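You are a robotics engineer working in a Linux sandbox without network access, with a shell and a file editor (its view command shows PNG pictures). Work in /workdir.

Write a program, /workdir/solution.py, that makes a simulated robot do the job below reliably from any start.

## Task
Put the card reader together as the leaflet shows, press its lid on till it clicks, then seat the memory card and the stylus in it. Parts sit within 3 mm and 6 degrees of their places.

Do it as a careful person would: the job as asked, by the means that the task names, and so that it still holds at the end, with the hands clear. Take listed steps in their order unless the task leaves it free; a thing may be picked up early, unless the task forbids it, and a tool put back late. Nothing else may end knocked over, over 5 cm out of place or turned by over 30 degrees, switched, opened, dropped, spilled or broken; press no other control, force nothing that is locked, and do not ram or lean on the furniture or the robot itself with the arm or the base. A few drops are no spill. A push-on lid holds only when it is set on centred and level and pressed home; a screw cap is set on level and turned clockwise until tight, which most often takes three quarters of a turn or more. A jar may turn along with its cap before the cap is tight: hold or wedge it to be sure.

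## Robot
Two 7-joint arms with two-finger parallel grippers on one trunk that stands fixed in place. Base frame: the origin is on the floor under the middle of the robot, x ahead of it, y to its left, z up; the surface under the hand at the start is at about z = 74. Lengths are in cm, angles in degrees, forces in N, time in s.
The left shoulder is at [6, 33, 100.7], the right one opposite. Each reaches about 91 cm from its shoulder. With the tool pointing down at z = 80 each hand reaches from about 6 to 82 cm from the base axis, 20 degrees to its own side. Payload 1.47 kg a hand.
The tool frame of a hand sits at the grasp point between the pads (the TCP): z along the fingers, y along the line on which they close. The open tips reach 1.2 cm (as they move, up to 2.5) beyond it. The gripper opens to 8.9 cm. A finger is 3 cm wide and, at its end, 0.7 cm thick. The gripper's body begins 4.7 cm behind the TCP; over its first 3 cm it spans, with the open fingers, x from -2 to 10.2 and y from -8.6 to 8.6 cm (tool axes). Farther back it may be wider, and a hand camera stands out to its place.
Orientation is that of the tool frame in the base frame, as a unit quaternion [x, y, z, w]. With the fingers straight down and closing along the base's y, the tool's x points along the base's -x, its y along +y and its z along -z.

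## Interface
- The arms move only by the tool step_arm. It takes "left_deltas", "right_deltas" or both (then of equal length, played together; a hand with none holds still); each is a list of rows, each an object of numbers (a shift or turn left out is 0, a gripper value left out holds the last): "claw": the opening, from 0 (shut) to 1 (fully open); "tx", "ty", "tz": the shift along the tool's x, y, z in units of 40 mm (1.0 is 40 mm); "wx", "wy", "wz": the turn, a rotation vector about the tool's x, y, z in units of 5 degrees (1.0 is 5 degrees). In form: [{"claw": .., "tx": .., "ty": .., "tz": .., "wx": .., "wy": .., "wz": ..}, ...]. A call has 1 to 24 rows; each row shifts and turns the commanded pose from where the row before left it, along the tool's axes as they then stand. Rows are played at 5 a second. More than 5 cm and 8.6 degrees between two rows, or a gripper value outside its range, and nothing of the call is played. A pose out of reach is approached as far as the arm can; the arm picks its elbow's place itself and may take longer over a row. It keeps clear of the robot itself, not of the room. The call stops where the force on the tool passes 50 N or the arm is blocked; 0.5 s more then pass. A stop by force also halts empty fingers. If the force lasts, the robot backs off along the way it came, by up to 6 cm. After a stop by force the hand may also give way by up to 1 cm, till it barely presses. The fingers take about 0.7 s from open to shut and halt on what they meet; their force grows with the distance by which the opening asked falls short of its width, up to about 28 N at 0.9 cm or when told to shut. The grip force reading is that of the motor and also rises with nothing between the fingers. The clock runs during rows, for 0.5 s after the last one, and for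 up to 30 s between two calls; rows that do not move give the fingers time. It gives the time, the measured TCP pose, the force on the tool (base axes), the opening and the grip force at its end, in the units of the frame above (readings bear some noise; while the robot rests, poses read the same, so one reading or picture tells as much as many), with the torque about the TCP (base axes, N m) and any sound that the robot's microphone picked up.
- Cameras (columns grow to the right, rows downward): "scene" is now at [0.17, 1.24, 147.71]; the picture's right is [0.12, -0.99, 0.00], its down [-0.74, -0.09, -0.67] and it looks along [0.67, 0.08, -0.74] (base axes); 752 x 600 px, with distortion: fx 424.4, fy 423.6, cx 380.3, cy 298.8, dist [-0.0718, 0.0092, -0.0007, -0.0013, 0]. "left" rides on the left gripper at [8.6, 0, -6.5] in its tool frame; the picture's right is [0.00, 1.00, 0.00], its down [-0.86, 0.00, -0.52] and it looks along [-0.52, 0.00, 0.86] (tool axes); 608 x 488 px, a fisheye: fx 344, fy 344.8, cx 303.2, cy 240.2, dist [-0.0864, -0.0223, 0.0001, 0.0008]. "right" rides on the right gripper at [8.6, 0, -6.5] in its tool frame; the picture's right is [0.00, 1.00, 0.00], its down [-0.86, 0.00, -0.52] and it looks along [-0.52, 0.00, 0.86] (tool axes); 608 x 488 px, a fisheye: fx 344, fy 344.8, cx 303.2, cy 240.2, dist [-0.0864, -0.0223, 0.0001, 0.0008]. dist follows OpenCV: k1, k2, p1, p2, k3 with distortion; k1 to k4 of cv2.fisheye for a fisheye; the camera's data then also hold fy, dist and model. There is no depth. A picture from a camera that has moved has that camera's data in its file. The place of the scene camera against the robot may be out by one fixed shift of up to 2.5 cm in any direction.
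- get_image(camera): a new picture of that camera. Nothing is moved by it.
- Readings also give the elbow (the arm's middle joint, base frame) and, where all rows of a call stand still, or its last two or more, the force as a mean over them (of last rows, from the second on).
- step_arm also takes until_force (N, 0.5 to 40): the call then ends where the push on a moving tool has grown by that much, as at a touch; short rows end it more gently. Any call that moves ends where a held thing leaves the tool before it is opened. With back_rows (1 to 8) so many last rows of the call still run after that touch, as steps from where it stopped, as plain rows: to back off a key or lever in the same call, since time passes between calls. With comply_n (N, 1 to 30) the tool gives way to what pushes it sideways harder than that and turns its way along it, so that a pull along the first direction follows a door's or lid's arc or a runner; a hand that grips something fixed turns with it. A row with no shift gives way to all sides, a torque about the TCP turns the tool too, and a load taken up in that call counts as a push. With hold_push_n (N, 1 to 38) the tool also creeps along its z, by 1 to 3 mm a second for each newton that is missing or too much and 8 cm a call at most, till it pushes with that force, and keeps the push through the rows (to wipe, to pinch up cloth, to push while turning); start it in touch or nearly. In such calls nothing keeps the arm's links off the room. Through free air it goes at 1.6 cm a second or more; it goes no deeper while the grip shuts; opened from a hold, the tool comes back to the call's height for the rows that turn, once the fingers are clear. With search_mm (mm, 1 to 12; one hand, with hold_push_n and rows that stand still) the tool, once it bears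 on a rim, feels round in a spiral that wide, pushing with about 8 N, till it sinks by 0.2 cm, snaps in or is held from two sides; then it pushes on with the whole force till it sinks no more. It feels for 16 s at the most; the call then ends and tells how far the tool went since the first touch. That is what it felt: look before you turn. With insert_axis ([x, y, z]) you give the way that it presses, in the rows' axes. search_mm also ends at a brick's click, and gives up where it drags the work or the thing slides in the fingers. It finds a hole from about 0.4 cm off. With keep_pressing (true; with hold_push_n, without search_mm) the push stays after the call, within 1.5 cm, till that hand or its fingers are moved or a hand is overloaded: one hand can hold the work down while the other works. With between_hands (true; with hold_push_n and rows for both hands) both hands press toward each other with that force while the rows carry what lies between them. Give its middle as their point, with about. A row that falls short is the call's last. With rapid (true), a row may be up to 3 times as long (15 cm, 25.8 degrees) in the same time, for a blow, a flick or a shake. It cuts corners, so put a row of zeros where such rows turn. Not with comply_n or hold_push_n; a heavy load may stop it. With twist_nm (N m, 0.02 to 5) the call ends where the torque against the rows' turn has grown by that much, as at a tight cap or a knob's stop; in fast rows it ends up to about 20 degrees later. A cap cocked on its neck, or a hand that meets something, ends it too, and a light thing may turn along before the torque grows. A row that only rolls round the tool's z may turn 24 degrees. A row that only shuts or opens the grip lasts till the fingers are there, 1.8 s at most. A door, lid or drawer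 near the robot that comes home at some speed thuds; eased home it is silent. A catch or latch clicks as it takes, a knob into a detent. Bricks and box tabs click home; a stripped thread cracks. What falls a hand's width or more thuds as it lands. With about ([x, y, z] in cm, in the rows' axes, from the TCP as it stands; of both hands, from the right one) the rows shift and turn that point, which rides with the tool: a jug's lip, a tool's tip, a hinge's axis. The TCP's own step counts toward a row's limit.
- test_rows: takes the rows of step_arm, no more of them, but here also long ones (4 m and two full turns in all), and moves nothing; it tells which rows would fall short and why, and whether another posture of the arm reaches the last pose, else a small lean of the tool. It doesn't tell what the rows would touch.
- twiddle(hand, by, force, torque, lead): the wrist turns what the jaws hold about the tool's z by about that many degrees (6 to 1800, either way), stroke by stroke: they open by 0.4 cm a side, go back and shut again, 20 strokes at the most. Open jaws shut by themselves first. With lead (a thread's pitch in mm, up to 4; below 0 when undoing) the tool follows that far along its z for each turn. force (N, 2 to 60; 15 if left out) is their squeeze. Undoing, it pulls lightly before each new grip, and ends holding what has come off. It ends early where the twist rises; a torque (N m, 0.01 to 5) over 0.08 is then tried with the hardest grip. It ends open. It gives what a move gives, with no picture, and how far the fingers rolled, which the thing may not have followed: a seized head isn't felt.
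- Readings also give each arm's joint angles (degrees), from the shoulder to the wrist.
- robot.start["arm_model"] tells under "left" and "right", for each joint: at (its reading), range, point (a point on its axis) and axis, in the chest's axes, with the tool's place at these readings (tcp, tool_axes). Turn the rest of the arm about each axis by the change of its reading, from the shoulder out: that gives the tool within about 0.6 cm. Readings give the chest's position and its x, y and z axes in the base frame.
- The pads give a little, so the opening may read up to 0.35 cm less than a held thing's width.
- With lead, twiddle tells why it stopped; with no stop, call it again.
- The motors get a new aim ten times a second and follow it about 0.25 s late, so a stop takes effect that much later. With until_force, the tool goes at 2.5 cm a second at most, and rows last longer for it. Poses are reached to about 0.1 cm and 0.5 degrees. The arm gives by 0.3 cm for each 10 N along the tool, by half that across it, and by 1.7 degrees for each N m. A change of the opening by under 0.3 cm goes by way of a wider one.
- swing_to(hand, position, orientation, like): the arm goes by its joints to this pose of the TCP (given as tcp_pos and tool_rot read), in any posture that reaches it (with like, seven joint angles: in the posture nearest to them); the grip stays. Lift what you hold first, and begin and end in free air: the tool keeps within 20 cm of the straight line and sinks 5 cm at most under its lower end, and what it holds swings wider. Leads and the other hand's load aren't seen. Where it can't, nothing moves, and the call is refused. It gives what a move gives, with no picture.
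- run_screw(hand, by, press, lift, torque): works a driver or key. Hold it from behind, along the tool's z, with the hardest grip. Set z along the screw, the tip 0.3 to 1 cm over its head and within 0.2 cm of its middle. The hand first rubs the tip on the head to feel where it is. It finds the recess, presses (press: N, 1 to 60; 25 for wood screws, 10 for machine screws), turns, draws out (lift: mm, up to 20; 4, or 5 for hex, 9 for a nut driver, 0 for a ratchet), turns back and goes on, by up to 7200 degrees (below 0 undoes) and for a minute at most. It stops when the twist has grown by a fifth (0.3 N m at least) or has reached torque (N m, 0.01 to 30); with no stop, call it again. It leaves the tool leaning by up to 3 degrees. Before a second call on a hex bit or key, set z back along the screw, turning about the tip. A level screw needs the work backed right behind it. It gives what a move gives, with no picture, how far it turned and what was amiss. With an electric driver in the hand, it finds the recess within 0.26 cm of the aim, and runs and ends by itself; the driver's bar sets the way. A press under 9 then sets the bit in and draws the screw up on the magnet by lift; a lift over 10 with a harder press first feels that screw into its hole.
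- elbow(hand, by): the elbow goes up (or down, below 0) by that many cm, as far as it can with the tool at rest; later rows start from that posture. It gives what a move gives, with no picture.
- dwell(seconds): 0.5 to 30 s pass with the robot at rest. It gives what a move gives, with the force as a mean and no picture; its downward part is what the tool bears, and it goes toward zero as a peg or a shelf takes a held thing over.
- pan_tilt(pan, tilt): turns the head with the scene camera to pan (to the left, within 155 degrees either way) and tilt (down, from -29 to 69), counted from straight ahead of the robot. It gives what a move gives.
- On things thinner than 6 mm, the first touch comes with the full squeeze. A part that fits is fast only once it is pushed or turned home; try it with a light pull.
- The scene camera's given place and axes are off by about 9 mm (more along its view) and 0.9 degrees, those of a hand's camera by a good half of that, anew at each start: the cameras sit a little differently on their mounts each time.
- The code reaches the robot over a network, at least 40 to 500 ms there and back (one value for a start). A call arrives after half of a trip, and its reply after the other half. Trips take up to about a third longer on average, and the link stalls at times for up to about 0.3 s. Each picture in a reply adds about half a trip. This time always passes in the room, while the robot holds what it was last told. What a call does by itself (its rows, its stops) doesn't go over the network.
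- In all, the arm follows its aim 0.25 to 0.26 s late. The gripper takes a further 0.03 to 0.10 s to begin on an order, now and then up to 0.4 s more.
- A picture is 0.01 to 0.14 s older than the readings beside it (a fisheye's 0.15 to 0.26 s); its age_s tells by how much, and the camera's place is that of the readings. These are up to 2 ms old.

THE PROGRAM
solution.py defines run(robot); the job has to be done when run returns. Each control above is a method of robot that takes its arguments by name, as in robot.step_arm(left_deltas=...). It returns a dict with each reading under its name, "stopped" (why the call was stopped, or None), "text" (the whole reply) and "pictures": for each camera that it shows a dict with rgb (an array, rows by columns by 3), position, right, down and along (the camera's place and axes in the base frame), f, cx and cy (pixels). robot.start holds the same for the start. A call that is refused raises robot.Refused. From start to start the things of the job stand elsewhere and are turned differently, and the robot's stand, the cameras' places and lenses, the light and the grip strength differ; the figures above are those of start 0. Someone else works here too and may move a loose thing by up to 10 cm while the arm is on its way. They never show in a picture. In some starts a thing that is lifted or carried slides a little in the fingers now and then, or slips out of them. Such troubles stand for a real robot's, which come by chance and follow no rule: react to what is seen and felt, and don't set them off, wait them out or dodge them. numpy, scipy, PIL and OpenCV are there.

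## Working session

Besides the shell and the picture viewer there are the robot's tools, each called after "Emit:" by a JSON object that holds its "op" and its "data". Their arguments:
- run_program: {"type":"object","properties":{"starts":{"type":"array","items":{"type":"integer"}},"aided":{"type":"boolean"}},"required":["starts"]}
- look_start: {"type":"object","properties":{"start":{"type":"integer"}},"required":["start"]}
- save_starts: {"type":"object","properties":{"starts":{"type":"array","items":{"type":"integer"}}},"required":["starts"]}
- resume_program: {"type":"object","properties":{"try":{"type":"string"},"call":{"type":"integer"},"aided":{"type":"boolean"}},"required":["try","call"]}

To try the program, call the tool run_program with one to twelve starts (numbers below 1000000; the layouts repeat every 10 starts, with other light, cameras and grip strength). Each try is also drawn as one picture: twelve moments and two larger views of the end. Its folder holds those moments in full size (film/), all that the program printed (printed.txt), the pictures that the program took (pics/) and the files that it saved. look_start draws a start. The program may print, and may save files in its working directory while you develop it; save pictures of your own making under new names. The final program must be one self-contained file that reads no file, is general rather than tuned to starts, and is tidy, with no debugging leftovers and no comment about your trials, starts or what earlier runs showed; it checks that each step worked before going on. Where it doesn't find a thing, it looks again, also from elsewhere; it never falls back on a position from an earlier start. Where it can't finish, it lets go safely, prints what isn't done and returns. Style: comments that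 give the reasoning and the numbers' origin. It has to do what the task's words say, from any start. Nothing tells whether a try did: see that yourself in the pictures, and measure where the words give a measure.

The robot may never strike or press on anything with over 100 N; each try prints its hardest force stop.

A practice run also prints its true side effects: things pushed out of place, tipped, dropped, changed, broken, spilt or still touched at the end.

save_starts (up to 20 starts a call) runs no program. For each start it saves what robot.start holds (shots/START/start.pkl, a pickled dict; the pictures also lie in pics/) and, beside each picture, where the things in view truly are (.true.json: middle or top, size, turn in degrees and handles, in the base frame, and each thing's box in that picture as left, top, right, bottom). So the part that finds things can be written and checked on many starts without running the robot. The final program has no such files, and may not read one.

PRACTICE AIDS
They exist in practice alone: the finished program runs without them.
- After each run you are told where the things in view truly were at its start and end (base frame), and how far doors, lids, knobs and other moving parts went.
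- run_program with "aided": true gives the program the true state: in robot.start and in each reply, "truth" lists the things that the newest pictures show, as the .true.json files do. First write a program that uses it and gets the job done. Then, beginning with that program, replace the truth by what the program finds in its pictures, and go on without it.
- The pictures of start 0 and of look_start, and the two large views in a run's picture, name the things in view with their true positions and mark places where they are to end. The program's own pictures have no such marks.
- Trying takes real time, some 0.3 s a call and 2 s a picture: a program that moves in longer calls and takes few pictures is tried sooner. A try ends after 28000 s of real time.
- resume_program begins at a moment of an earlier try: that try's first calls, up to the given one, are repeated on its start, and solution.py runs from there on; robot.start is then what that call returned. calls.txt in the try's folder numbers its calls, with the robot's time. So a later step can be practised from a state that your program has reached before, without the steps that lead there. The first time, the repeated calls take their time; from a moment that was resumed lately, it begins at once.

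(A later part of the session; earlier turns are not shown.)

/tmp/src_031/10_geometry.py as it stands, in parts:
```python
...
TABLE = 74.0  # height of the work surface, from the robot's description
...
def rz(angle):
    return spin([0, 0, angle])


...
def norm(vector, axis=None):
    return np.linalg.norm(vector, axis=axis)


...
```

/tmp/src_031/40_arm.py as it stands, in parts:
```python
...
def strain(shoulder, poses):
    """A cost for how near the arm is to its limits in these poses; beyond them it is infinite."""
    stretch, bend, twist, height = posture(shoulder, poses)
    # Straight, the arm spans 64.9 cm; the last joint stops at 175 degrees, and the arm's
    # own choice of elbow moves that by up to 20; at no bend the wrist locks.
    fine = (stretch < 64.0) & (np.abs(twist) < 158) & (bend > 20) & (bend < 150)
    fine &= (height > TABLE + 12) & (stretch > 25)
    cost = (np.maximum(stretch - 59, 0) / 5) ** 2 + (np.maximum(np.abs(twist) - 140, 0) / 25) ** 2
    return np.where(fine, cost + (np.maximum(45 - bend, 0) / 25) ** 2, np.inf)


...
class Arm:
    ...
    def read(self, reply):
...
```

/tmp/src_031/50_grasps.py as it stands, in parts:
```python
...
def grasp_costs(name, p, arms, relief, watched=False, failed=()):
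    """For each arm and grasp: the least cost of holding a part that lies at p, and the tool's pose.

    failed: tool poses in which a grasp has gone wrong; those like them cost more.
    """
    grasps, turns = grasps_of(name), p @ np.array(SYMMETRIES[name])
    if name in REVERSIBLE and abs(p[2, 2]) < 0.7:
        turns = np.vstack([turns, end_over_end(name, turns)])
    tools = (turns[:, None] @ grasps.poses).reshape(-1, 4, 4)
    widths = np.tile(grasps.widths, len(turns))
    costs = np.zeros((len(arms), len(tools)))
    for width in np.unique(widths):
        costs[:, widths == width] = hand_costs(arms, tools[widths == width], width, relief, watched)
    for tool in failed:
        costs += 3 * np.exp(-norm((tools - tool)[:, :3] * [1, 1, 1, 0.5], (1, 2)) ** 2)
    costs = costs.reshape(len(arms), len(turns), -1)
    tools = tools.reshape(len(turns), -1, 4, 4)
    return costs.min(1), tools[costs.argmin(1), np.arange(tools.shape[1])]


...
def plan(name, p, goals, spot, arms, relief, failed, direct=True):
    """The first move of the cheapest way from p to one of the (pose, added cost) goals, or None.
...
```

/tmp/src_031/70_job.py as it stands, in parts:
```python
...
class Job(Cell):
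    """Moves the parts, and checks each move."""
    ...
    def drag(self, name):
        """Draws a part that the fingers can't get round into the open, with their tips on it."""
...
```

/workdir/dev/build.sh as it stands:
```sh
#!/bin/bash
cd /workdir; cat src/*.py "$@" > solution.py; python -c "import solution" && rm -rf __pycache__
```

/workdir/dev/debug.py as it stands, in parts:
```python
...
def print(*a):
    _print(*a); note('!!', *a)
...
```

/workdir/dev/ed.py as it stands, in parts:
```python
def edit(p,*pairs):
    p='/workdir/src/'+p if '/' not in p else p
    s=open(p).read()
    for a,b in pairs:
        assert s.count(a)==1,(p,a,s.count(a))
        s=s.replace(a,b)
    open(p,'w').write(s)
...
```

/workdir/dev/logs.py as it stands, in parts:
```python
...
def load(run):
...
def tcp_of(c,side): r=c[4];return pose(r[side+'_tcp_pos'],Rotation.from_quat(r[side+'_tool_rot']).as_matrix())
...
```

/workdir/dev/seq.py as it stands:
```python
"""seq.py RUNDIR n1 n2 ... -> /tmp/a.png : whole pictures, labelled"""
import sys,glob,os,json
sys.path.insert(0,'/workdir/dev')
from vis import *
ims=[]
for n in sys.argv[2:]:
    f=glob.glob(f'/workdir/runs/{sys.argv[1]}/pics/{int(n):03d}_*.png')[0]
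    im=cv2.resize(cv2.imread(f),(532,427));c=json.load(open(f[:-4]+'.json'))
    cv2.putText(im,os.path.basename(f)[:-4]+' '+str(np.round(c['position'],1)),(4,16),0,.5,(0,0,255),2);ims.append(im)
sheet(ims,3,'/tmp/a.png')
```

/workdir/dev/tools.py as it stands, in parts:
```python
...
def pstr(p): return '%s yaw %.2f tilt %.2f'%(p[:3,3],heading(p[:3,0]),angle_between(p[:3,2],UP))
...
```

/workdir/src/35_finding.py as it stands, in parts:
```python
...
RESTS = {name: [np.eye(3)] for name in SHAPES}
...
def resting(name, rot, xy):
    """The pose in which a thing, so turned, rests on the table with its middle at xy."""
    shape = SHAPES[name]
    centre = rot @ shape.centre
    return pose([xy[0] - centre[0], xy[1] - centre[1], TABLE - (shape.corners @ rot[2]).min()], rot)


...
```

View /workdir/runs/032_start3304/film.png

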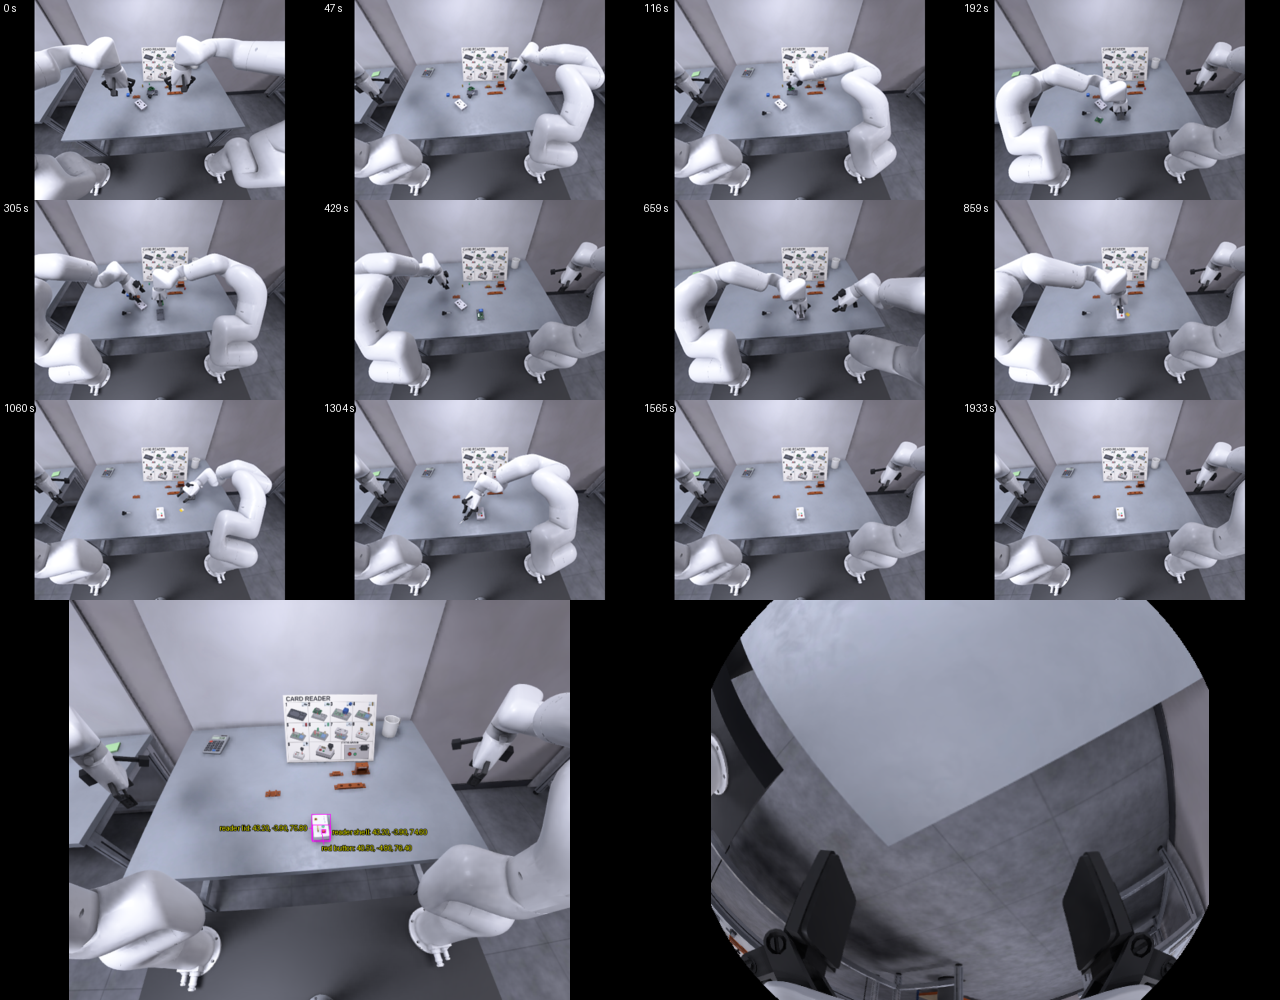

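View /workdir/runs/032_start3308/film.png

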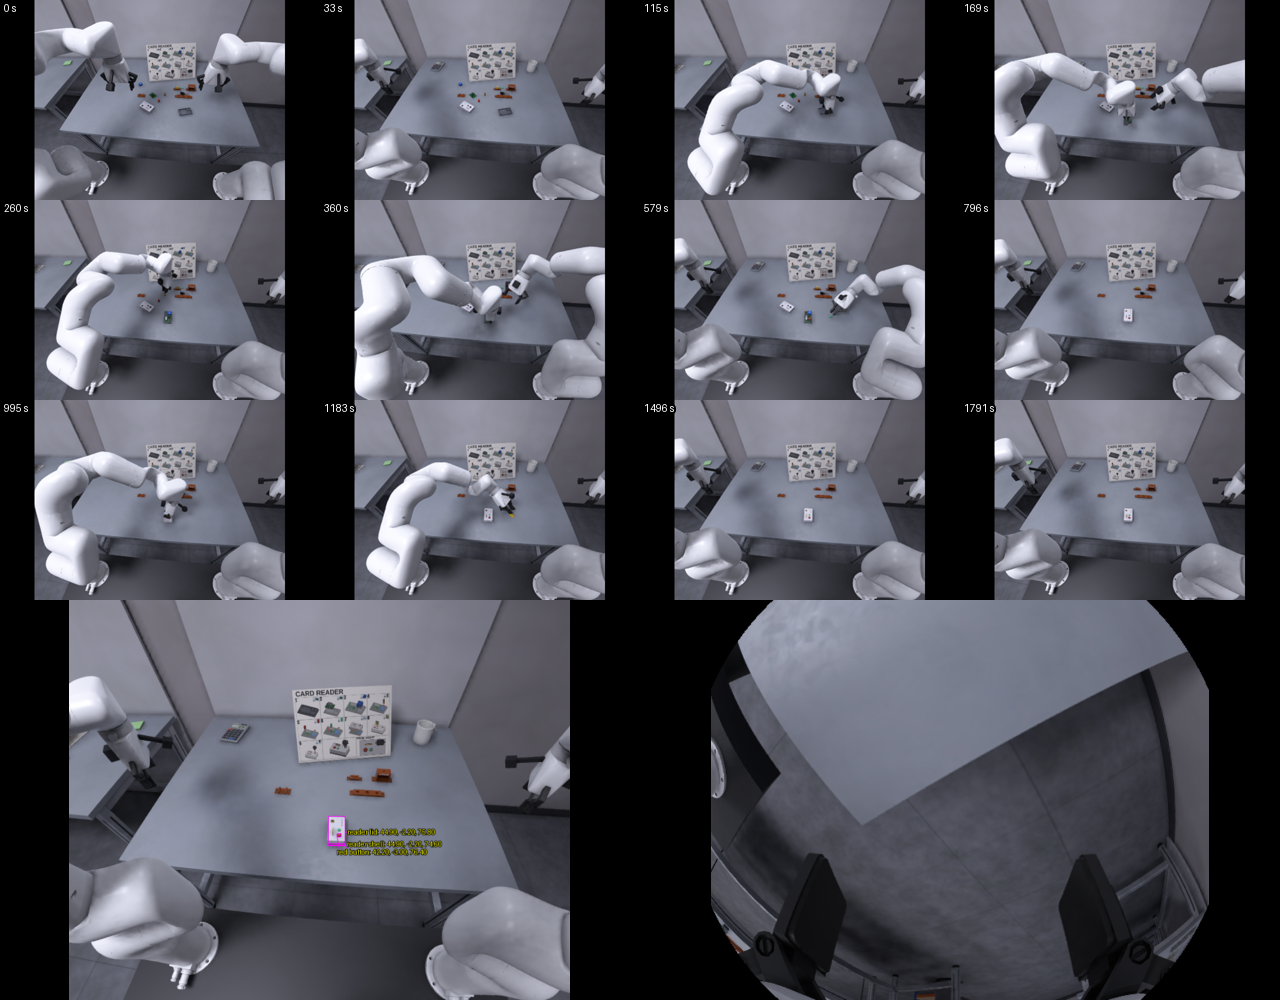

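```bash
cd /workdir/runs && for s in 3304 3308 3300; do echo == $s; ls 032_start$s/pics | tr '\n' ' ' | tail -c 900; echo; done; sed -n 586,600p 032_start3308/calls.txt | cut -c1-200; sed -n 592,604p 032_start3304/calls.txt | cut -c1-200; cd ../dev; cat > t9.py <<'E'
from logs import *
for run,a,b in (('032_start3308',584,597),('032_start3304',590,603),('032_start3306',491,503),('032_start3300',445,457)):
    V,C=load(run);print(run)
    for n in range(a,b):
        c=C[n];r=c[4]
        if c[2]!='step_arm': print(n,c[2]);continue
        s='left' if 'left_deltas' in c[3] else 'right'
        print(n,c[3],r['time_s'],r[s+'_tcp_pos'],r[s+'_grip_width'],r[s+'_wrist_force'],[l for l in r['text'].split('\n') if 'sound' in l or 'thud' in l])
E
python t9.py
```

```text
== 3304
png 691_left.json 691_left.png 694_right.json 694_right.png 696_right.json 696_right.png 700_left.json 700_left.png 702_left.json 702_left.png 704_left.json 704_left.png 706_left.json 706_left.png 708_left.json 708_left.png 712_right.json 712_right.png 714_right.json 714_right.png 716_right.json 716_right.png 719_right.json 719_right.png 723_left.json 723_left.png 727_right.json 727_right.png 729_right.json 729_right.png 736_left.json 736_left.png 738_left.json 738_left.png 740_left.json 740_left.png 742_left.json 742_left.png 745_right.json 745_right.png 747_right.json 747_right.png 749_right.json 749_right.png 751_right.json 751_right.png 755_left.json 755_left.png 757_left.json 757_left.png 759_left.json 759_left.png 761_left.json 761_left.png 763_left.json 763_left.png 767_right.json 767_right.png 769_right.json 769_right.png 771_right.json 771_right.png 774_right.json 774_right.png 
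== 3308
png 683_left.json 683_left.png 686_right.json 686_right.png 688_right.json 688_right.png 691_left.json 691_left.png 693_left.json 693_left.png 695_left.json 695_left.png 697_left.json 697_left.png 699_left.json 699_left.png 703_right.json 703_right.png 705_right.json 705_right.png 707_right.json 707_right.png 709_right.json 709_right.png 714_left.json 714_left.png 717_right.json 717_right.png 719_right.json 719_right.png 726_left.json 726_left.png 728_left.json 728_left.png 730_left.json 730_left.png 732_left.json 732_left.png 735_right.json 735_right.png 737_right.json 737_right.png 739_right.json 739_right.png 741_right.json 741_right.png 745_left.json 745_left.png 747_left.json 747_left.png 749_left.json 749_left.png 751_left.json 751_left.png 753_left.json 753_left.png 757_right.json 757_right.png 759_right.json 759_right.png 761_right.json 761_right.png 763_right.json 763_right.png 
== 3300
ght.png 536_left.json 536_left.png 538_left.json 538_left.png 541_right.json 541_right.png 544_left.json 544_left.png 546_left.json 546_left.png 549_left.json 549_left.png 551_left.json 551_left.png 553_left.json 553_left.png 557_right.json 557_right.png 559_right.json 559_right.png 561_right.json 561_right.png 563_right.json 563_right.png 566_left.json 566_left.png 568_left.json 568_left.png 571_right.json 571_right.png 579_left.json 579_left.png 581_left.json 581_left.png 583_left.json 583_left.png 585_left.json 585_left.png 588_right.json 588_right.png 590_right.json 590_right.png 592_right.json 592_right.png 594_right.json 594_right.png 597_left.json 597_left.png 599_left.json 599_left.png 601_left.json 601_left.png 603_left.json 603_left.png 605_left.json 605_left.png 609_right.json 609_right.png 612_right.json 612_right.png 614_right.json 614_right.png 616_right.json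 616_right.png 
586 1377.7 s step_arm
587 1378.7 s step_arm
588 1380.2 s step_arm
589 1381.8 s step_arm
590 1383.3 s step_arm
591 1384.9 s step_arm
592 1385.8 s step_arm
593 1386.6 s step_arm
594 1387.5 s step_arm
595 1388.3 s step_arm
596 1393.9 s step_arm
597 1395.6 s step_arm
598 1397.0 s swing_to
599 1400.4 s step_arm
600 1400.5 s get_image
592 1504.5 s step_arm
593 1505.9 s step_arm
594 1508.4 s step_arm
595 1510.2 s step_arm
596 1511.9 s step_arm
597 1513.6 s step_arm
598 1514.8 s step_arm
599 1515.7 s step_arm
600 1516.8 s step_arm
601 1517.7 s step_arm
602 1523.0 s step_arm
603 1526.2 s step_arm
604 1526.4 s get_image
032_start3308
584 get_image
585 get_image
586 {'right_deltas': 9} 1377.7 [47.88, -3.15, 85.6] 2.79 [0.0, 0.4, 0.1] []
587 {'right_deltas': 2} 1378.7 [47.9, -3.17, 86.37] 2.79 [0.6, -0.5, -0.4] []
588 {'right_deltas': 5} 1380.2 [44.89, -3.19, 86.32] 2.79 [0.2, 0.0, -0.2] []
589 {'right_deltas': 3} 1381.8 [44.9, -3.27, 86.31] 5.82 [-0.6, 0.2, -0.4] ['heard: thud']
590 {'right_deltas': 5} 1383.3 [45.05, -3.24, 89.31] 5.82 [-0.1, -0.9, 0.5] ['heard: thud']
591 {'right_deltas': 3} 1384.9 [45.04, -3.24, 89.29] 0.03 [0.1, 0.3, -0.1] []
592 {'left_deltas': 2} 1385.8 [57.39, 4.91, 89.66] 8.89 [0.3, 0.2, 0.2] []
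593 {'left_deltas': 1} 1386.6 [57.39, 4.9, 89.66] 8.89 [-0.9, 0.4, 0.0] []
594 {'right_deltas': 2} 1387.5 [45.04, -3.24, 89.29] 0.03 [-0.2, -0.1, -0.2] []
595 {'right_deltas': 1} 1388.3 [45.04, -3.24, 89.29] 0.03 [-0.1, -0.5, -0.2] []
596 {'right_deltas': 24} 1393.9 [45.65, -51.64, 96.46] 0.03 [0.5, -0.3, -0.4] []
032_start3304
590 get_image
591 get_image
592 {'right_deltas': 8} 1504.5 [48.31, -3.6, 85.56] 2.84 [-0.1, -0.4, -0.5] []
593 {'right_deltas': 3} 1505.9 [48.3, -3.51, 86.79] 2.84 [0.6, 0.5, 0.7] []
594 {'right_deltas': 9} 1508.4 [44.17, -6.43, 86.77] 2.84 [0.4, -0.3, 0.5] []
595 {'right_deltas': 3} 1510.2 [44.18, -6.41, 86.77] 5.8 [0.2, -0.2, 0.0] ['heard: thud, thud']
596 {'right_deltas': 5} 1511.9 [44.16, -6.46, 89.82] 5.8 [-0.2, 0.3, -0.1] []
597 {'right_deltas': 3} 1513.6 [44.15, -6.46, 89.81] 0.0 [0.3, 0.7, 0.0] []
598 {'left_deltas': 2} 1514.8 [48.91, 8.79, 89.75] 8.87 [0.3, 0.7, 0.7] []
599 {'left_deltas': 1} 1515.7 [48.91, 8.79, 89.75] 8.87 [-0.9, -0.2, 0.0] []
600 {'right_deltas': 2} 1516.8 [44.15, -6.46, 89.81] 0.0 [0.0, 0.1, -0.1] []
601 {'right_deltas': 1} 1517.7 [44.15, -6.46, 89.81] 0.0 [-1.0, -0.1, -0.5] []
602 {'right_deltas': 22} 1523.0 [45.78, -57.93, 97.35] 0.0 [0.2, 0.0, -0.1] []
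032_start3306
491 get_image
492 get_image
493 {'left_deltas': 8} 1220.2 [49.05, 1.67, 85.63] 2.8 [0.9, 0.6, 0.1] []
494 {'left_deltas': 3} 1221.5 [49.04, 1.64, 87.02] 2.8 [-0.3, 0.0, -0.6] []
495 {'left_deltas': 4} 1223.1 [47.14, 1.62, 87.12] 2.8 [-0.5, 0.0, -0.4] []
496 {'left_deltas': 3} 1224.6 [47.22, 1.62, 87.05] 5.8 [0.2, -0.8, 0.4] ['heard: thud']
497 {'left_deltas': 5} 1226.3 [47.14, 1.6, 90.13] 5.8 [-1.2, -0.5, -0.1] []
498 {'left_deltas': 3} 1228.0 [47.14, 1.59, 90.12] 0.0 [-0.5, 0.0, 0.0] []
499 {'left_deltas': 2} 1229.1 [47.14, 1.59, 90.12] 0.0 [-1.1, -0.2, -0.1] []
500 {'left_deltas': 1} 1230.0 [47.14, 1.59, 90.12] 0.0 [0.3, -0.2, 0.2] []
501 {'right_deltas': 2} 1231.2 [58.96, -7.57, 89.83] 8.85 [0.3, -0.2, -0.1] []
502 {'right_deltas': 1} 1232.1 [58.96, -7.57, 89.83] 8.85 [0.2, 0.2, -0.6] []
032_start3300
445 get_image
446 get_image
447 {'right_deltas': 7} 1002.5 [39.32, 5.26, 82.18] 0.2 [0.4, -0.5, 0.5] []
448 {'right_deltas': 4} 1003.8 [39.49, 5.15, 83.72] 0.2 [0.1, -0.7, 0.8] []
449 {'right_deltas': 5} 1005.4 [37.92, 3.18, 83.69] 0.2 [-0.7, 0.5, 0.4] []
450 {'right_deltas': 3} 1006.8 [37.91, 3.17, 83.69] 3.2 [-0.2, -0.5, -0.2] ['heard: thud, thud']
451 {'right_deltas': 5} 1008.4 [37.85, 3.19, 86.82] 3.2 [-0.2, 0.2, -1.2] []
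452 {'right_deltas': 3} 1009.9 [37.84, 3.2, 86.82] 0.02 [-0.1, -0.3, 0.1] []
453 {'left_deltas': 2} 1010.9 [39.76, 21.82, 88.78] 8.84 [-0.2, 0.8, 0.1] []
454 {'left_deltas': 1} 1011.6 [39.76, 21.82, 88.78] 8.84 [0.2, 0.2, 0.0] []
455 {'right_deltas': 2} 1012.6 [37.84, 3.2, 86.82] 0.02 [0.2, 0.4, 0.4] []
456 {'right_deltas': 1} 1013.4 [37.84, 3.2, 86.82] 0.02 [-0.4, 0.4, -0.2] []
```

```bash
cd /workdir/dev; cat > t9.py <<'E'
from logs import *
import os
for d in sorted(glob.glob('/workdir/runs/0[23]*')):
    if not os.path.exists(d+'/log.pkl'): continue
    txt=open(d+'/notes.txt').read()
    if 'other arm' not in txt and 'robot' not in txt: continue
    V,C=load(os.path.basename(d)); k=0
    for n,c in C.items():
        r=c[4]
        if c[2]=='step_arm' and ('other arm' in r['text']):
            s='left' if 'left_deltas' in c[3] else 'right';o='left' if s=='right' else 'right'
            p=tcp_of(c,s);sg=1 if s=='left' else -1
            b=p[:3,3]-24.7*p[:3,2]
            print(os.path.basename(d),n,s,p[:3,3],'behind',b,'to other shoulder %.1f'%norm(b-[6,-33*sg,100.7]),'other tcp',r[o+'_tcp_pos'],'elbow',r[o+'_elbow']); k+=1
            if k>3: break
E
python t9.py; python seq.py 032_start3306 $(ls ../runs/032_start3306/pics | grep png | tail -3 | cut -c1-3)
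```

```text
025_start114 439 right [34.47 21.27 81.27] behind [19.864 29.601 99.363] to other shoulder 14.3 other tcp [46.18, 57.63, 97.66] elbow [10.37, 35.93, 130.04]
025_start114 441 right [34.52 21.28 81.28] behind [19.914 29.611 99.373] to other shoulder 14.4 other tcp [46.21, 57.6, 97.67] elbow [10.66, 35.59, 129.92]
025_start114 443 right [34.3  21.19 87.89] behind [ 19.646  29.374 106.011] to other shoulder 15.1 other tcp [46.22, 57.61, 97.67] elbow [10.56, 35.7, 130.0]
025_start114 444 right [34.3  21.19 87.89] behind [ 19.666  29.432 106.001] to other shoulder 15.1 other tcp [46.22, 57.61, 97.67] elbow [10.56, 35.7, 130.0]
032_start3300 235 right [33.09 11.8  82.77] behind [20.094 25.529 98.666] to other shoulder 16.1 other tcp [45.91, 54.9, 97.29] elbow [9.2, 34.77, 130.29]
032_start3300 237 right [33.09 11.79 82.77] behind [20.117 25.495 98.707] to other shoulder 16.1 other tcp [45.91, 54.9, 97.29] elbow [9.2, 34.77, 130.29]
032_start3300 240 right [33.01 11.85 93.92] behind [ 20.035  25.499 109.903] to other shoulder 18.4 other tcp [45.91, 54.9, 97.29] elbow [9.2, 34.77, 130.29]
032_start3300 241 right [33.03 11.84 93.9 ] behind [ 20.033  25.496 109.859] to other shoulder 18.4 other tcp [45.91, 54.9, 97.29] elbow [9.2, 34.77, 130.29]
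032_start3306 514 left [ 30.89 -14.47  82.2 ] behind [ 11.769 -16.407  97.715] to other shoulder 17.8 other tcp [45.73, -58.04, 97.19] elbow [10.48, -36.04, 130.1]
032_start3306 519 left [ 30.88 -15.34  85.32] behind [ 11.51  -17.433 100.502] to other shoulder 16.5 other tcp [45.84, -57.96, 97.24] elbow [10.57, -35.77, 129.87]
032_start3306 521 left [ 30.87 -15.35  85.25] behind [ 11.527 -17.445 100.467] to other shoulder 16.5 other tcp [45.85, -57.93, 97.24] elbow [10.57, -35.77, 129.87]
032_start3306 526 left [ 31.06 -15.92  81.76] behind [ 11.453 -18.088  96.624] to other shoulder 16.4 other tcp [45.85, -57.94, 97.25] elbow [10.57, -35.77, 129.87]
```

View /workdir/runs/032_start3306/film.png

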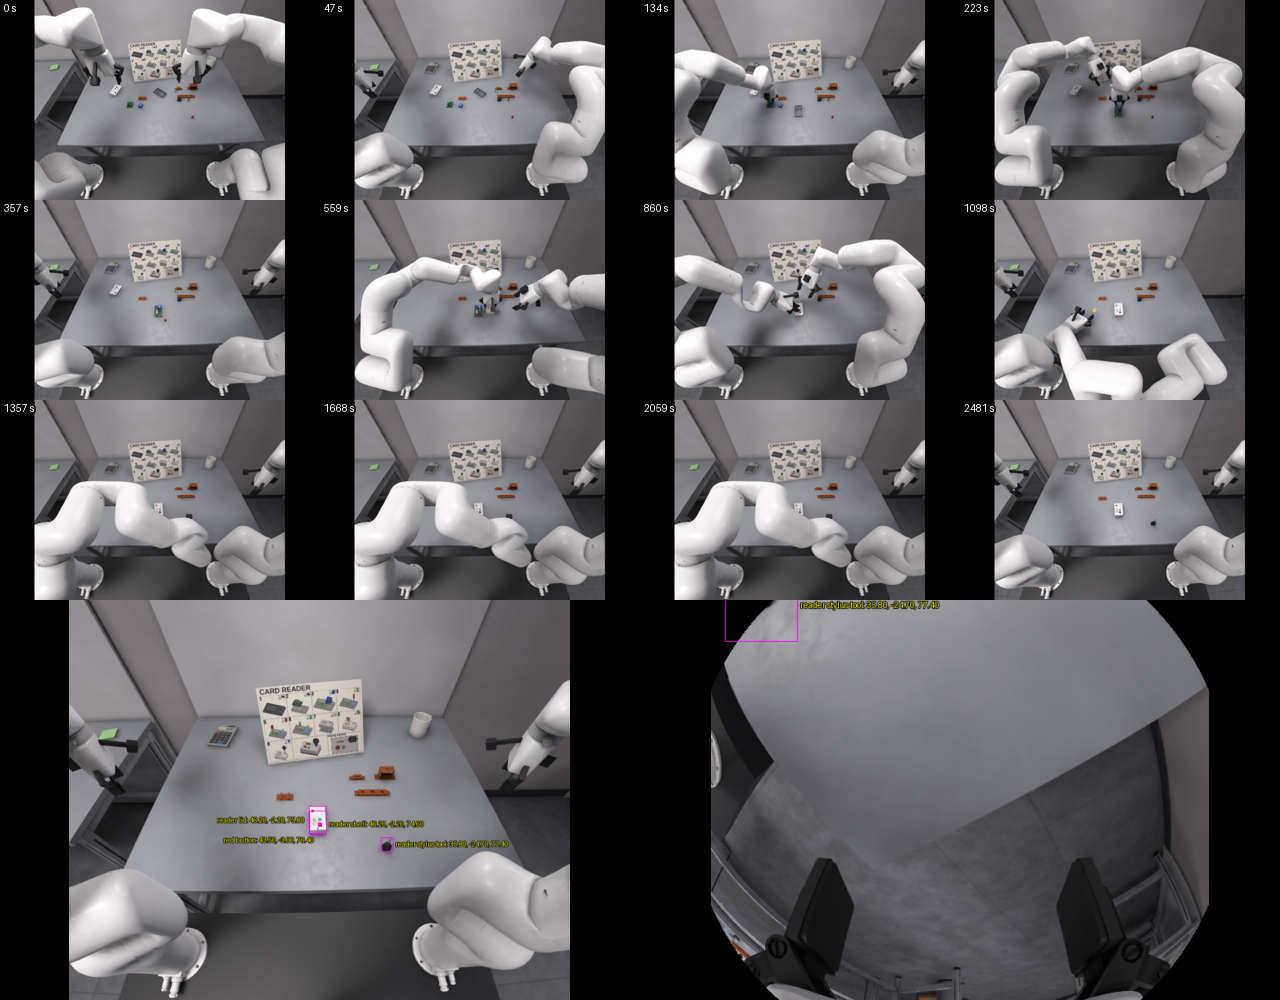

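```bash
cd /workdir/dev && cat > e1.py <<'E'
from ed import *
edit('40_arm.py',
('''    fine &= (height > TABLE + 12) & (stretch > 25)
    cost = (np.maximum(stretch - 59, 0) / 5) ** 2 + (np.maximum(np.abs(twist) - 140, 0) / 25) ** 2
    return np.where(fine, cost + (np.maximum(45 - bend, 0) / 25) ** 2, np.inf)
''','''    # The robot keeps a wrist up to 19 cm away from the other arm's shoulder.
    apart = norm(poses[..., :3, 3] - 24.7 * poses[..., :3, 2] - shoulder * [1, -1, 1], -1)
    fine &= (height > TABLE + 12) & (stretch > 25) & (apart > 22)
    excess = [(stretch - 59) / 5, (np.abs(twist) - 140) / 25, (45 - bend) / 25, (28 - apart) / 4]
    return np.where(fine, (np.maximum(excess, 0) ** 2).sum(0), np.inf)
'''))
edit('50_grasps.py',
('''    failed: tool poses in which a grasp has gone wrong; those like them cost more.
''','''    failed: tool poses in which a grasp has gone wrong. Those like them cost more, and
    after three times they are given up.
'''),
('''    for tool in failed:
        costs += 3 * np.exp(-norm((tools - tool)[:, :3] * [1, 1, 1, 0.5], (1, 2)) ** 2)
''','''    times = sum(np.exp(-norm((tools - tool)[:, :3] * [1, 1, 1, 0.5], (1, 2)) ** 2)
                for tool in failed)
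    costs += np.where(times < 2.5, 3 * times, np.inf)
'''))
E
python e1.py; cat > t8.py <<'E'
from logs import *
import tools
V,C=load('032_start3306'); T=dict(V[max(V)].things)
class A:
    def __init__(s,side): s.side=side; s.sign=1 if side=='left' else -1; s.shoulder=np.array([6,33*s.sign,100.7]); s.load=None
    def travel(s,t,*a): raise StopIteration(s.side,pstr(t))
j=Job.__new__(Job); j.arms=[A('left'),A('right')]; j.things=T; j.seated=['shell', 'board', 'battery', 'sleeve', 'button', 'pipe', 'lid','card']; j.failed=[]; j.lost=set()
j.park=lambda a:0
def go():
    m=j.plan('stylus')
    if m: return (m.arm.side,m.width,round(m.cost,1),m.final)
    try: j.drag('stylus')
    except (StopIteration,Trouble) as e: return repr(e)
print(go())
rng=np.random.default_rng(0)
for i in range(30):
    xy=rng.uniform([28,-42],[62,42]); k=rng.choice([0,1,1]); j.things['stylus']=resting('stylus',rz(rng.uniform(0,360))@RESTS['stylus'][k],xy)
    print(xy,k,go(),flush=True)
E
python t8.py
```

```text
Trouble('there is no way to get hold of the stylus')
[ 49.657 -19.338] 0 ('right', np.float64(2.75), np.float64(9.7), True)
[55.651 34.671] 0 ('left', np.float64(2.75), np.float64(7.2), True)
[52.803  3.664] 1 ('right', np.float64(2.05), np.float64(25.9), False)
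[28.093 30.022] 1 StopIteration('right', '[27.264 30.022 85.142] yaw 180.00 tilt 165.00')
[ 52.808 -27.245] 0 ('left', np.float64(2.75), np.float64(9.0), True)
[38.19  -6.494] 1 ('left', np.float64(2.05), np.float64(25.6), False)
[32.226 14.332] 1 ('right', np.float64(2.75), np.float64(17.0), False)
[41.045 41.766] 1 StopIteration('left', '[41.045 41.766 84.838] yaw -120.00 tilt 180.00')
[51.308 12.639] 1 ('left', np.float64(2.75), np.float64(17.0), False)
[32.593 18.605] 1 StopIteration('right', '[32.593 18.605 84.838] yaw 180.00 tilt 180.00')
[38.548 -1.19 ] 1 ('left', np.float64(2.75), np.float64(17.6), False)
[40.165  6.009] 1 ('left', np.float64(2.75), np.float64(17.2), False)
[ 48.206 -13.615] 1 ('left', np.float64(2.75), np.float64(17.1), False)
[35.723 10.348] 1 ('right', np.float64(2.75), np.float64(17.7), False)
[56.31  24.116] 0 ('left', np.float64(2.75), np.float64(7.2), True)
[ 29.991 -13.766] 0 ('left', np.float64(2.75), np.float64(8.3), True)
[43.312 24.891] 1 ('right', np.float64(2.75), np.float64(17.5), False)
[ 41.755 -25.325] 0 ('right', np.float64(2.75), np.float64(10.0), True)
[ 47.731 -16.91 ] 1 ('left', np.float64(2.05), np.float64(25.5), False)
[ 60.032 -11.331] 1 ('right', np.float64(2.75), np.float64(16.9), False)
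[49.39  35.881] 1 ('left', np.float64(2.75), np.float64(17.2), False)
[44.996 -6.281] 1 StopIteration('left', '[44.996 -6.281 84.838] yaw 180.00 tilt 180.00')
[61.833 37.711] 0 ('left', np.float64(1.37), np.float64(11.4), False)
[44.912  2.462] 1 ('right', np.float64(2.05), np.float64(26.0), False)
[42.098 19.697] 1 ('left', np.float64(2.75), np.float64(17.4), False)
[31.908 19.237] 1 ('right', np.float64(2.05), np.float64(25.4), False)
[ 60.909 -40.765] 0 ('right', np.float64(2.75), np.float64(9.7), True)
[ 60.545 -29.504] 1 ('right', np.float64(2.75), np.float64(17.3), False)
[58.258 27.079] 0 ('left', np.float64(2.75), np.float64(8.6), True)
[55.264 35.577] 1 ('left', np.float64(2.05), np.float64(25.5), False)
```

```bash
cd /workdir && dev/build.sh dev/debug.py dev/inject.py dev/cfg.py && awk 'length>100{print FILENAME": "FNR}' src/*.py; cat dev/cfg.py; sed -i 's/^SEED, CHANCE, WINDOW = .*/SEED, CHANCE, WINDOW = 11, 0.4, (6, 30)/' dev/cfg.py; dev/build.sh dev/debug.py dev/inject.py dev/cfg.py; df -h /workdir | tail -1; du -sh runs
```

```text
SEED, CHANCE, WINDOW = 5, 0.5, (9, 24)
DROPS = {n: 1 for n in ('board', 'battery', 'sleeve', 'button', 'pipe', 'lid', 'card', 'stylus')}
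/dev/vda        252G   11G   71G  13% /
8.9G	runs
```

Emit:
{"op": "run_program", "data": {"starts": [3400,3401,3402,3403,3404,3405,3406,3407,3408,3409]}}

```text
start 3400: the program ran to its end; ended at 866 s after 376 calls; force stops 0; side effects: none; picture: runs/033_start3400/film.png
truly, at the start (base frame, cm): reader shell middle [67.7, -1.1, 74.6], turned -98.0 degrees; circuit board middle [58.3, -1.9, 74.8], turned -156.0 degrees; battery pack middle [53.8, 14.2, 74.9], turned -7.0 degrees; brass sleeve middle [49.3, -4.8, 75.4], turned -64.0 degrees; red button middle [52.3, -0.2, 75.1], turned 164.0 degrees; light pipe middle [68.4, -18.6, 75.2], turned -106.0 degrees; memory card middle [72.0, -13.5, 76.0], turned -90.0 degrees; reader stylus tool middle [68.7, -2.4, 75.6], turned -13.0 degrees; reader lid middle [72.2, 12.4, 75.2], turned -98.0 degrees
truly, at the end (base frame, cm): reader shell middle [39.8, 4.1, 74.6], turned 2.0 degrees; brass sleeve middle [42.6, 5.6, 75.7], turned 115.0 degrees; red button middle [37.1, 3.2, 76.4], turned 46.0 degrees; light pipe middle [39.2, 3.2, 76.1], turned 159.0 degrees; memory card middle [38.1, 5.3, 76.6], turned 2.0 degrees; reader stylus tool middle [42.6, 5.6, 77.7], turned 2.0 degrees; reader lid middle [39.8, 4.1, 75.8], turned 2.0 degrees
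Setback with the shell: the stylus lies differently from what was thought.
Setback with the lid: a part has slipped out of the fingers.
Setback with the card: the card left the fingers.
The card reader is put together.
calls 376 real 1405 cpu 237

start 3401: the program ran to its end; ended at 795 s after 379 calls; force stops 0; side effects: none; picture: runs/033_start3401/film.png
truly, at the start (base frame, cm): reader shell middle [64.0, 7.5, 74.6], turned -64.0 degrees; circuit board middle [54.6, 16.2, 74.8], turned 1.0 degrees; battery pack middle [43.7, 9.7, 74.9], turned -60.0 degrees; brass sleeve middle [53.3, -8.4, 75.4], turned 59.0 degrees; red button middle [58.0, -3.3, 75.1], turned 32.0 degrees; light pipe middle [58.1, -11.6, 75.2], turned 44.0 degrees; memory card middle [72.0, -3.5, 76.0], turned -90.0 degrees; reader stylus tool middle [65.6, 4.8, 76.2], turned -54.0 degrees; reader lid middle [73.9, 42.8, 75.2], turned -3.0 degrees
truly, at the end (base frame, cm): reader shell middle [40.8, -4.2, 74.6], turned -1.0 degrees; brass sleeve middle [43.8, -2.8, 75.7], turned -113.0 degrees; red button middle [38.1, -5.0, 76.4], turned -93.0 degrees; light pipe middle [40.2, -5.2, 76.1], turned -31.0 degrees; memory card middle [39.3, -3.1, 76.6], turned -1.0 degrees; reader stylus tool middle [43.8, -2.8, 77.7], turned -1.0 degrees; reader lid middle [40.8, -4.2, 75.8], turned -1.0 degrees
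Setback with the battery: a part has slipped out of the fingers.
Setback with the button: a part has slipped out of the fingers.
Setback with the lid: a part has slipped out of the fingers.
The card reader is put together.
calls 379 real 1291 cpu 203

start 3402: the program ran to its end; ended at 1309 s after 539 calls; force stops 0; side effects: none; picture: runs/033_start3402/film.png
truly, at the start (base frame, cm): reader shell middle [69.6, 9.3, 74.6], turned -122.0 degrees; circuit board middle [78.3, 29.5, 74.8], turned 130.0 degrees; battery pack middle [60.6, 19.9, 74.9], turned 30.0 degrees; brass sleeve middle [78.5, 1.0, 75.4], turned -132.0 degrees; red button middle [59.5, -17.0, 75.1], turned -2.0 degrees; light pipe middle [63.9, -18.0, 75.2], turned -172.0 degrees; memory card middle [77.0, -8.5, 76.0], turned -90.0 degrees; reader stylus tool middle [70.3, 7.5, 75.7], turned -140.0 degrees; reader lid middle [60.9, -2.8, 75.2], turned 171.0 degrees
truly, at the end (base frame, cm): reader shell middle [44.6, -0.2, 74.6], turned 1.0 degrees; brass sleeve middle [47.4, 1.3, 75.7], turned 41.0 degrees; red button middle [41.9, -1.1, 76.4], turned -97.0 degrees; light pipe middle [44.0, -1.1, 76.1], turned -69.0 degrees; memory card middle [43.0, 1.0, 76.6], turned 1.0 degrees; reader stylus tool middle [47.4, 1.3, 77.7], turned 1.0 degrees; reader lid middle [44.6, -0.2, 75.8], turned 1.0 degrees
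Setback with the board: a part has slipped out of the fingers.
Setback with the board: a part has slipped out of the fingers.
Setback with the sleeve: a part has slipped out of the fingers.
Setback with the button: the button left the fingers.
Setback with the card: a part has slipped out of the fingers.
Setback with the card: a part has slipped out of the fingers.
Setback with the stylus: a part has slipped out of the fingers.
The card reader is put together.
calls 539 real 1798 cpu 387

start 3403: the program ran to its end; ended at 826 s after 356 calls; force stops 0; side effects: none; picture: runs/033_start3403/film.png
truly, at the start (base frame, cm): reader shell middle [48.8, -14.1, 74.6], turned 12.0 degrees; circuit board middle [59.1, 26.1, 75.4], turned 32.0 degrees; battery pack middle [60.0, 14.1, 74.9], turned -91.0 degrees; brass sleeve middle [59.3, 18.9, 75.4], turned 140.0 degrees; red button middle [42.9, 5.6, 75.1], turned 164.0 degrees; light pipe middle [56.5, -1.5, 75.2], turned 48.0 degrees; memory card middle [67.0, 1.5, 76.0], turned -90.0 degrees; reader stylus tool middle [67.1, -5.4, 77.4], turned -13.0 degrees; reader lid middle [58.6, 6.5, 75.2], turned 174.0 degrees; leaflet middle [79.2, 18.9, 87.3], turned -89.0 degrees
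truly, at the end (base frame, cm): reader shell middle [44.7, -7.1, 74.6], turned -1.0 degrees; red button middle [42.0, -7.8, 76.4], turned -155.0 degrees; memory card middle [43.1, -5.8, 76.6], turned -1.0 degrees; reader stylus tool middle [47.6, -5.6, 77.7], turned -1.0 degrees; reader lid middle [44.7, -7.1, 75.8], turned -1.0 degrees
Setback with the board: a part has slipped out of the fingers.
Setback with the battery: a part has slipped out of the fingers.
Setback with the pipe: the pipe left the fingers.
Setback with the lid: a part has slipped out of the fingers.
The card reader is put together.
calls 356 real 1275 cpu 189

start 3404: the program ran to its end; ended at 974 s after 423 calls; force stops 0; side effects: none; picture: runs/033_start3404/film.png
truly, at the start (base frame, cm): reader shell middle [66.1, 1.3, 74.6], turned -96.0 degrees; circuit board middle [70.9, 2.2, 75.5], turned -60.0 degrees; battery pack middle [64.7, 22.2, 74.9], turned 90.0 degrees; brass sleeve middle [74.4, 9.9, 75.4], turned -158.0 degrees; red button middle [67.9, -28.2, 75.1], turned 169.0 degrees; light pipe middle [76.7, 3.8, 75.2], turned 111.0 degrees; memory card middle [72.0, -13.5, 76.0], turned -90.0 degrees; reader stylus tool middle [62.8, 1.8, 75.4], turned -137.0 degrees; reader lid middle [52.9, 10.8, 75.2], turned -141.0 degrees
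truly, at the end (base frame, cm): reader shell middle [42.6, -4.1, 74.6], turned 3.0 degrees; brass sleeve middle [45.4, -2.5, 75.7], turned 55.0 degrees; red button middle [40.0, -5.0, 76.4], turned -166.0 degrees; memory card middle [41.0, -3.0, 76.6], turned 2.0 degrees; reader stylus tool middle [45.5, -2.5, 77.7], turned 3.0 degrees; reader lid middle [42.6, -4.1, 75.8], turned 3.0 degrees
Setback with the sleeve: the sleeve left the fingers.
Setback with the card: a part has slipped out of the fingers.
Setback with the stylus: a part has slipped out of the fingers.
The card reader is put together.
calls 423 real 1373 cpu 208

start 3405: the program ran to its end; ended at 901 s after 387 calls; force stops 0; side effects: none; picture: runs/033_start3405/film.png
truly, at the start (base frame, cm): reader shell middle [64.7, -14.4, 74.6], turned -86.0 degrees; circuit board middle [73.7, -11.8, 74.8], turned -93.0 degrees; battery pack middle [55.5, 20.1, 74.9], turned -46.0 degrees; brass sleeve middle [74.1, -24.6, 75.4], turned -142.0 degrees; red button middle [49.3, -16.6, 75.1], turned 54.0 degrees; light pipe middle [71.3, -4.5, 75.2], turned -160.0 degrees; memory card middle [72.0, -23.5, 76.0], turned -90.0 degrees; reader stylus tool middle [63.7, -18.6, 75.5], turned 146.0 degrees; reader lid middle [69.5, 4.7, 75.2], turned 106.0 degrees
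truly, at the end (base frame, cm): reader shell middle [46.2, -0.3, 74.6], turned 0.0 degrees; brass sleeve middle [49.2, 1.2, 75.7], turned -37.0 degrees; red button middle [43.5, -1.1, 76.4], turned -74.0 degrees; light pipe middle [45.6, -1.2, 76.1], turned 38.0 degrees; memory card middle [44.6, 1.0, 76.6], turned -1.0 degrees; reader stylus tool middle [49.2, 1.2, 77.7], turned -1.0 degrees; reader lid middle [46.2, -0.3, 75.8], turned 0.0 degrees
Setback with the board: a part has slipped out of the fingers.
Setback with the battery: a part has slipped out of the fingers.
Setback with the battery: the battery lies differently from what was thought.
Setback with the sleeve: a part has slipped out of the fingers.
Setback with the card: the card left the fingers.
The card reader is put together.
calls 387 real 1363 cpu 217

start 3406: the program ran to its end; ended at 891 s after 369 calls; force stops 0; side effects: none; picture: runs/033_start3406/film.png
truly, at the start (base frame, cm): reader shell middle [62.9, -3.3, 74.6], turned 49.0 degrees; circuit board middle [52.0, 18.8, 74.8], turned -179.0 degrees; battery pack middle [50.4, 10.8, 74.9], turned 57.0 degrees; brass sleeve middle [55.1, -24.6, 75.4], turned 76.0 degrees; red button middle [40.6, -25.0, 75.1], turned 152.0 degrees; light pipe middle [64.1, -15.5, 75.2], turned -133.0 degrees; memory card middle [67.0, -18.5, 76.0], turned -90.0 degrees; reader stylus tool middle [57.9, -17.4, 75.0], turned -81.0 degrees; reader lid middle [65.1, 31.4, 75.2], turned 161.0 degrees; leaflet middle [87.9, -0.8, 87.3], turned -80.0 degrees
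truly, at the end (base frame, cm): reader shell middle [46.3, -0.8, 74.6], turned 2.0 degrees; red button middle [43.6, -1.7, 76.4], turned -58.0 degrees; memory card middle [44.6, 0.4, 76.6], turned 2.0 degrees; reader stylus tool middle [49.2, 0.8, 77.7], turned 2.0 degrees; reader lid middle [46.3, -0.8, 75.8], turned 2.0 degrees
Setback with the button: a part has slipped out of the fingers.
Setback with the lid: a part has slipped out of the fingers.
Setback with the stylus: a part has slipped out of the fingers.
Setback with the stylus: the stylus lies differently from what was thought.
The card reader is put together.
calls 369 real 1302 cpu 201

start 3407: the program ran to its end; ended at 862 s after 387 calls; force stops 0; side effects: none; picture: runs/033_start3407/film.png
truly, at the start (base frame, cm): reader shell middle [44.7, -11.9, 74.6], turned 78.0 degrees; circuit board middle [70.4, 5.5, 74.8], turned -146.0 degrees; battery pack middle [58.3, 6.6, 74.9], turned 120.0 degrees; brass sleeve middle [67.4, -4.6, 75.4], turned 93.0 degrees; red button middle [72.7, 11.3, 75.1], turned 18.0 degrees; light pipe middle [58.7, -6.4, 75.2], turned 32.0 degrees; memory card middle [72.0, -13.5, 76.0], turned -90.0 degrees; reader stylus tool middle [85.6, -24.5, 75.0], turned 28.0 degrees; reader lid middle [50.9, 16.5, 75.2], turned -72.0 degrees
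truly, at the end (base frame, cm): reader shell middle [46.2, -0.2, 74.6], turned 4.0 degrees; brass sleeve middle [48.9, 1.5, 75.7], turned -19.0 degrees; red button middle [43.5, -1.2, 76.4], turned -32.0 degrees; memory card middle [44.5, 0.8, 76.6], turned 4.0 degrees; reader stylus tool middle [49.0, 1.5, 77.7], turned 4.0 degrees; reader lid middle [46.2, -0.2, 75.8], turned 4.0 degrees
Setback with the board: a part has slipped out of the fingers.
Setback with the battery: the battery left the fingers.
Setback with the pipe: the pipe left the fingers.
Setback with the stylus: a part has slipped out of the fingers.
The card reader is put together.
calls 387 real 1230 cpu 183

start 3408: the program ran to its end; ended at 864 s after 334 calls; force stops 0; side effects: none; picture: runs/033_start3408/film.png
truly, at the start (base frame, cm): reader shell middle [49.7, -14.2, 74.6], turned -75.0 degrees; circuit board middle [63.6, 11.0, 74.8], turned -134.0 degrees; battery pack middle [74.7, 23.2, 74.9], turned 40.0 degrees; brass sleeve middle [64.3, 1.3, 75.4], turned -179.0 degrees; red button middle [57.7, 5.5, 75.1], turned 123.0 degrees; light pipe middle [73.8, -12.6, 74.5], turned -170.0 degrees; memory card middle [72.2, -8.5, 76.0], turned -90.0 degrees; reader stylus tool middle [66.9, -14.4, 75.0], turned -166.0 degrees; reader lid middle [50.9, 13.6, 75.2], turned 60.0 degrees
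truly, at the end (base frame, cm): reader shell middle [43.8, -1.9, 74.6], turned 0.0 degrees; brass sleeve middle [46.7, -0.3, 75.7], turned 84.0 degrees; red button middle [41.1, -2.6, 76.4], turned 98.0 degrees; light pipe middle [43.2, -2.7, 76.1], turned -71.0 degrees; memory card middle [42.2, -0.6, 76.6], turned 0.0 degrees; reader stylus tool middle [46.7, -0.3, 77.7], turned -1.0 degrees; reader lid middle [43.8, -1.9, 75.8], turned 0.0 degrees
Setback with the pipe: a part has slipped out of the fingers.
The card reader is put together.
calls 334 real 1490 cpu 271

start 3409: the program ran to its end; ended at 926 s after 372 calls; force stops 0; side effects: none; picture: runs/033_start3409/film.png
truly, at the start (base frame, cm): reader shell middle [61.6, 1.5, 74.6], turned -84.0 degrees; circuit board middle [49.5, 5.6, 74.8], turned 16.0 degrees; battery pack middle [46.9, 22.1, 74.9], turned 150.0 degrees; brass sleeve middle [64.2, -13.4, 75.4], turned 127.0 degrees; red button middle [63.0, -19.9, 75.1], turned -43.0 degrees; light pipe middle [67.4, 4.2, 75.2], turned -33.0 degrees; memory card middle [67.0, -8.5, 76.0], turned -90.0 degrees; reader stylus tool middle [59.8, 2.3, 76.3], turned -130.0 degrees; reader lid middle [63.1, 13.3, 75.2], turned -14.0 degrees
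truly, at the end (base frame, cm): reader shell middle [42.3, -8.6, 74.6], turned 3.0 degrees; brass sleeve middle [45.1, -6.9, 75.7], turned -152.0 degrees; red button middle [39.6, -9.5, 76.4], turned 48.0 degrees; light pipe middle [41.7, -9.5, 76.1], turned -178.0 degrees; memory card middle [40.6, -7.4, 76.6], turned 3.0 degrees; reader stylus tool middle [45.1, -6.9, 77.7], turned 3.0 degrees; reader lid middle [42.3, -8.6, 75.8], turned 3.0 degrees
Setback with the board: a part has slipped out of the fingers.
Setback with the button: the button left the fingers.
The card reader is put together.
calls 372 real 1343 cpu 193
```

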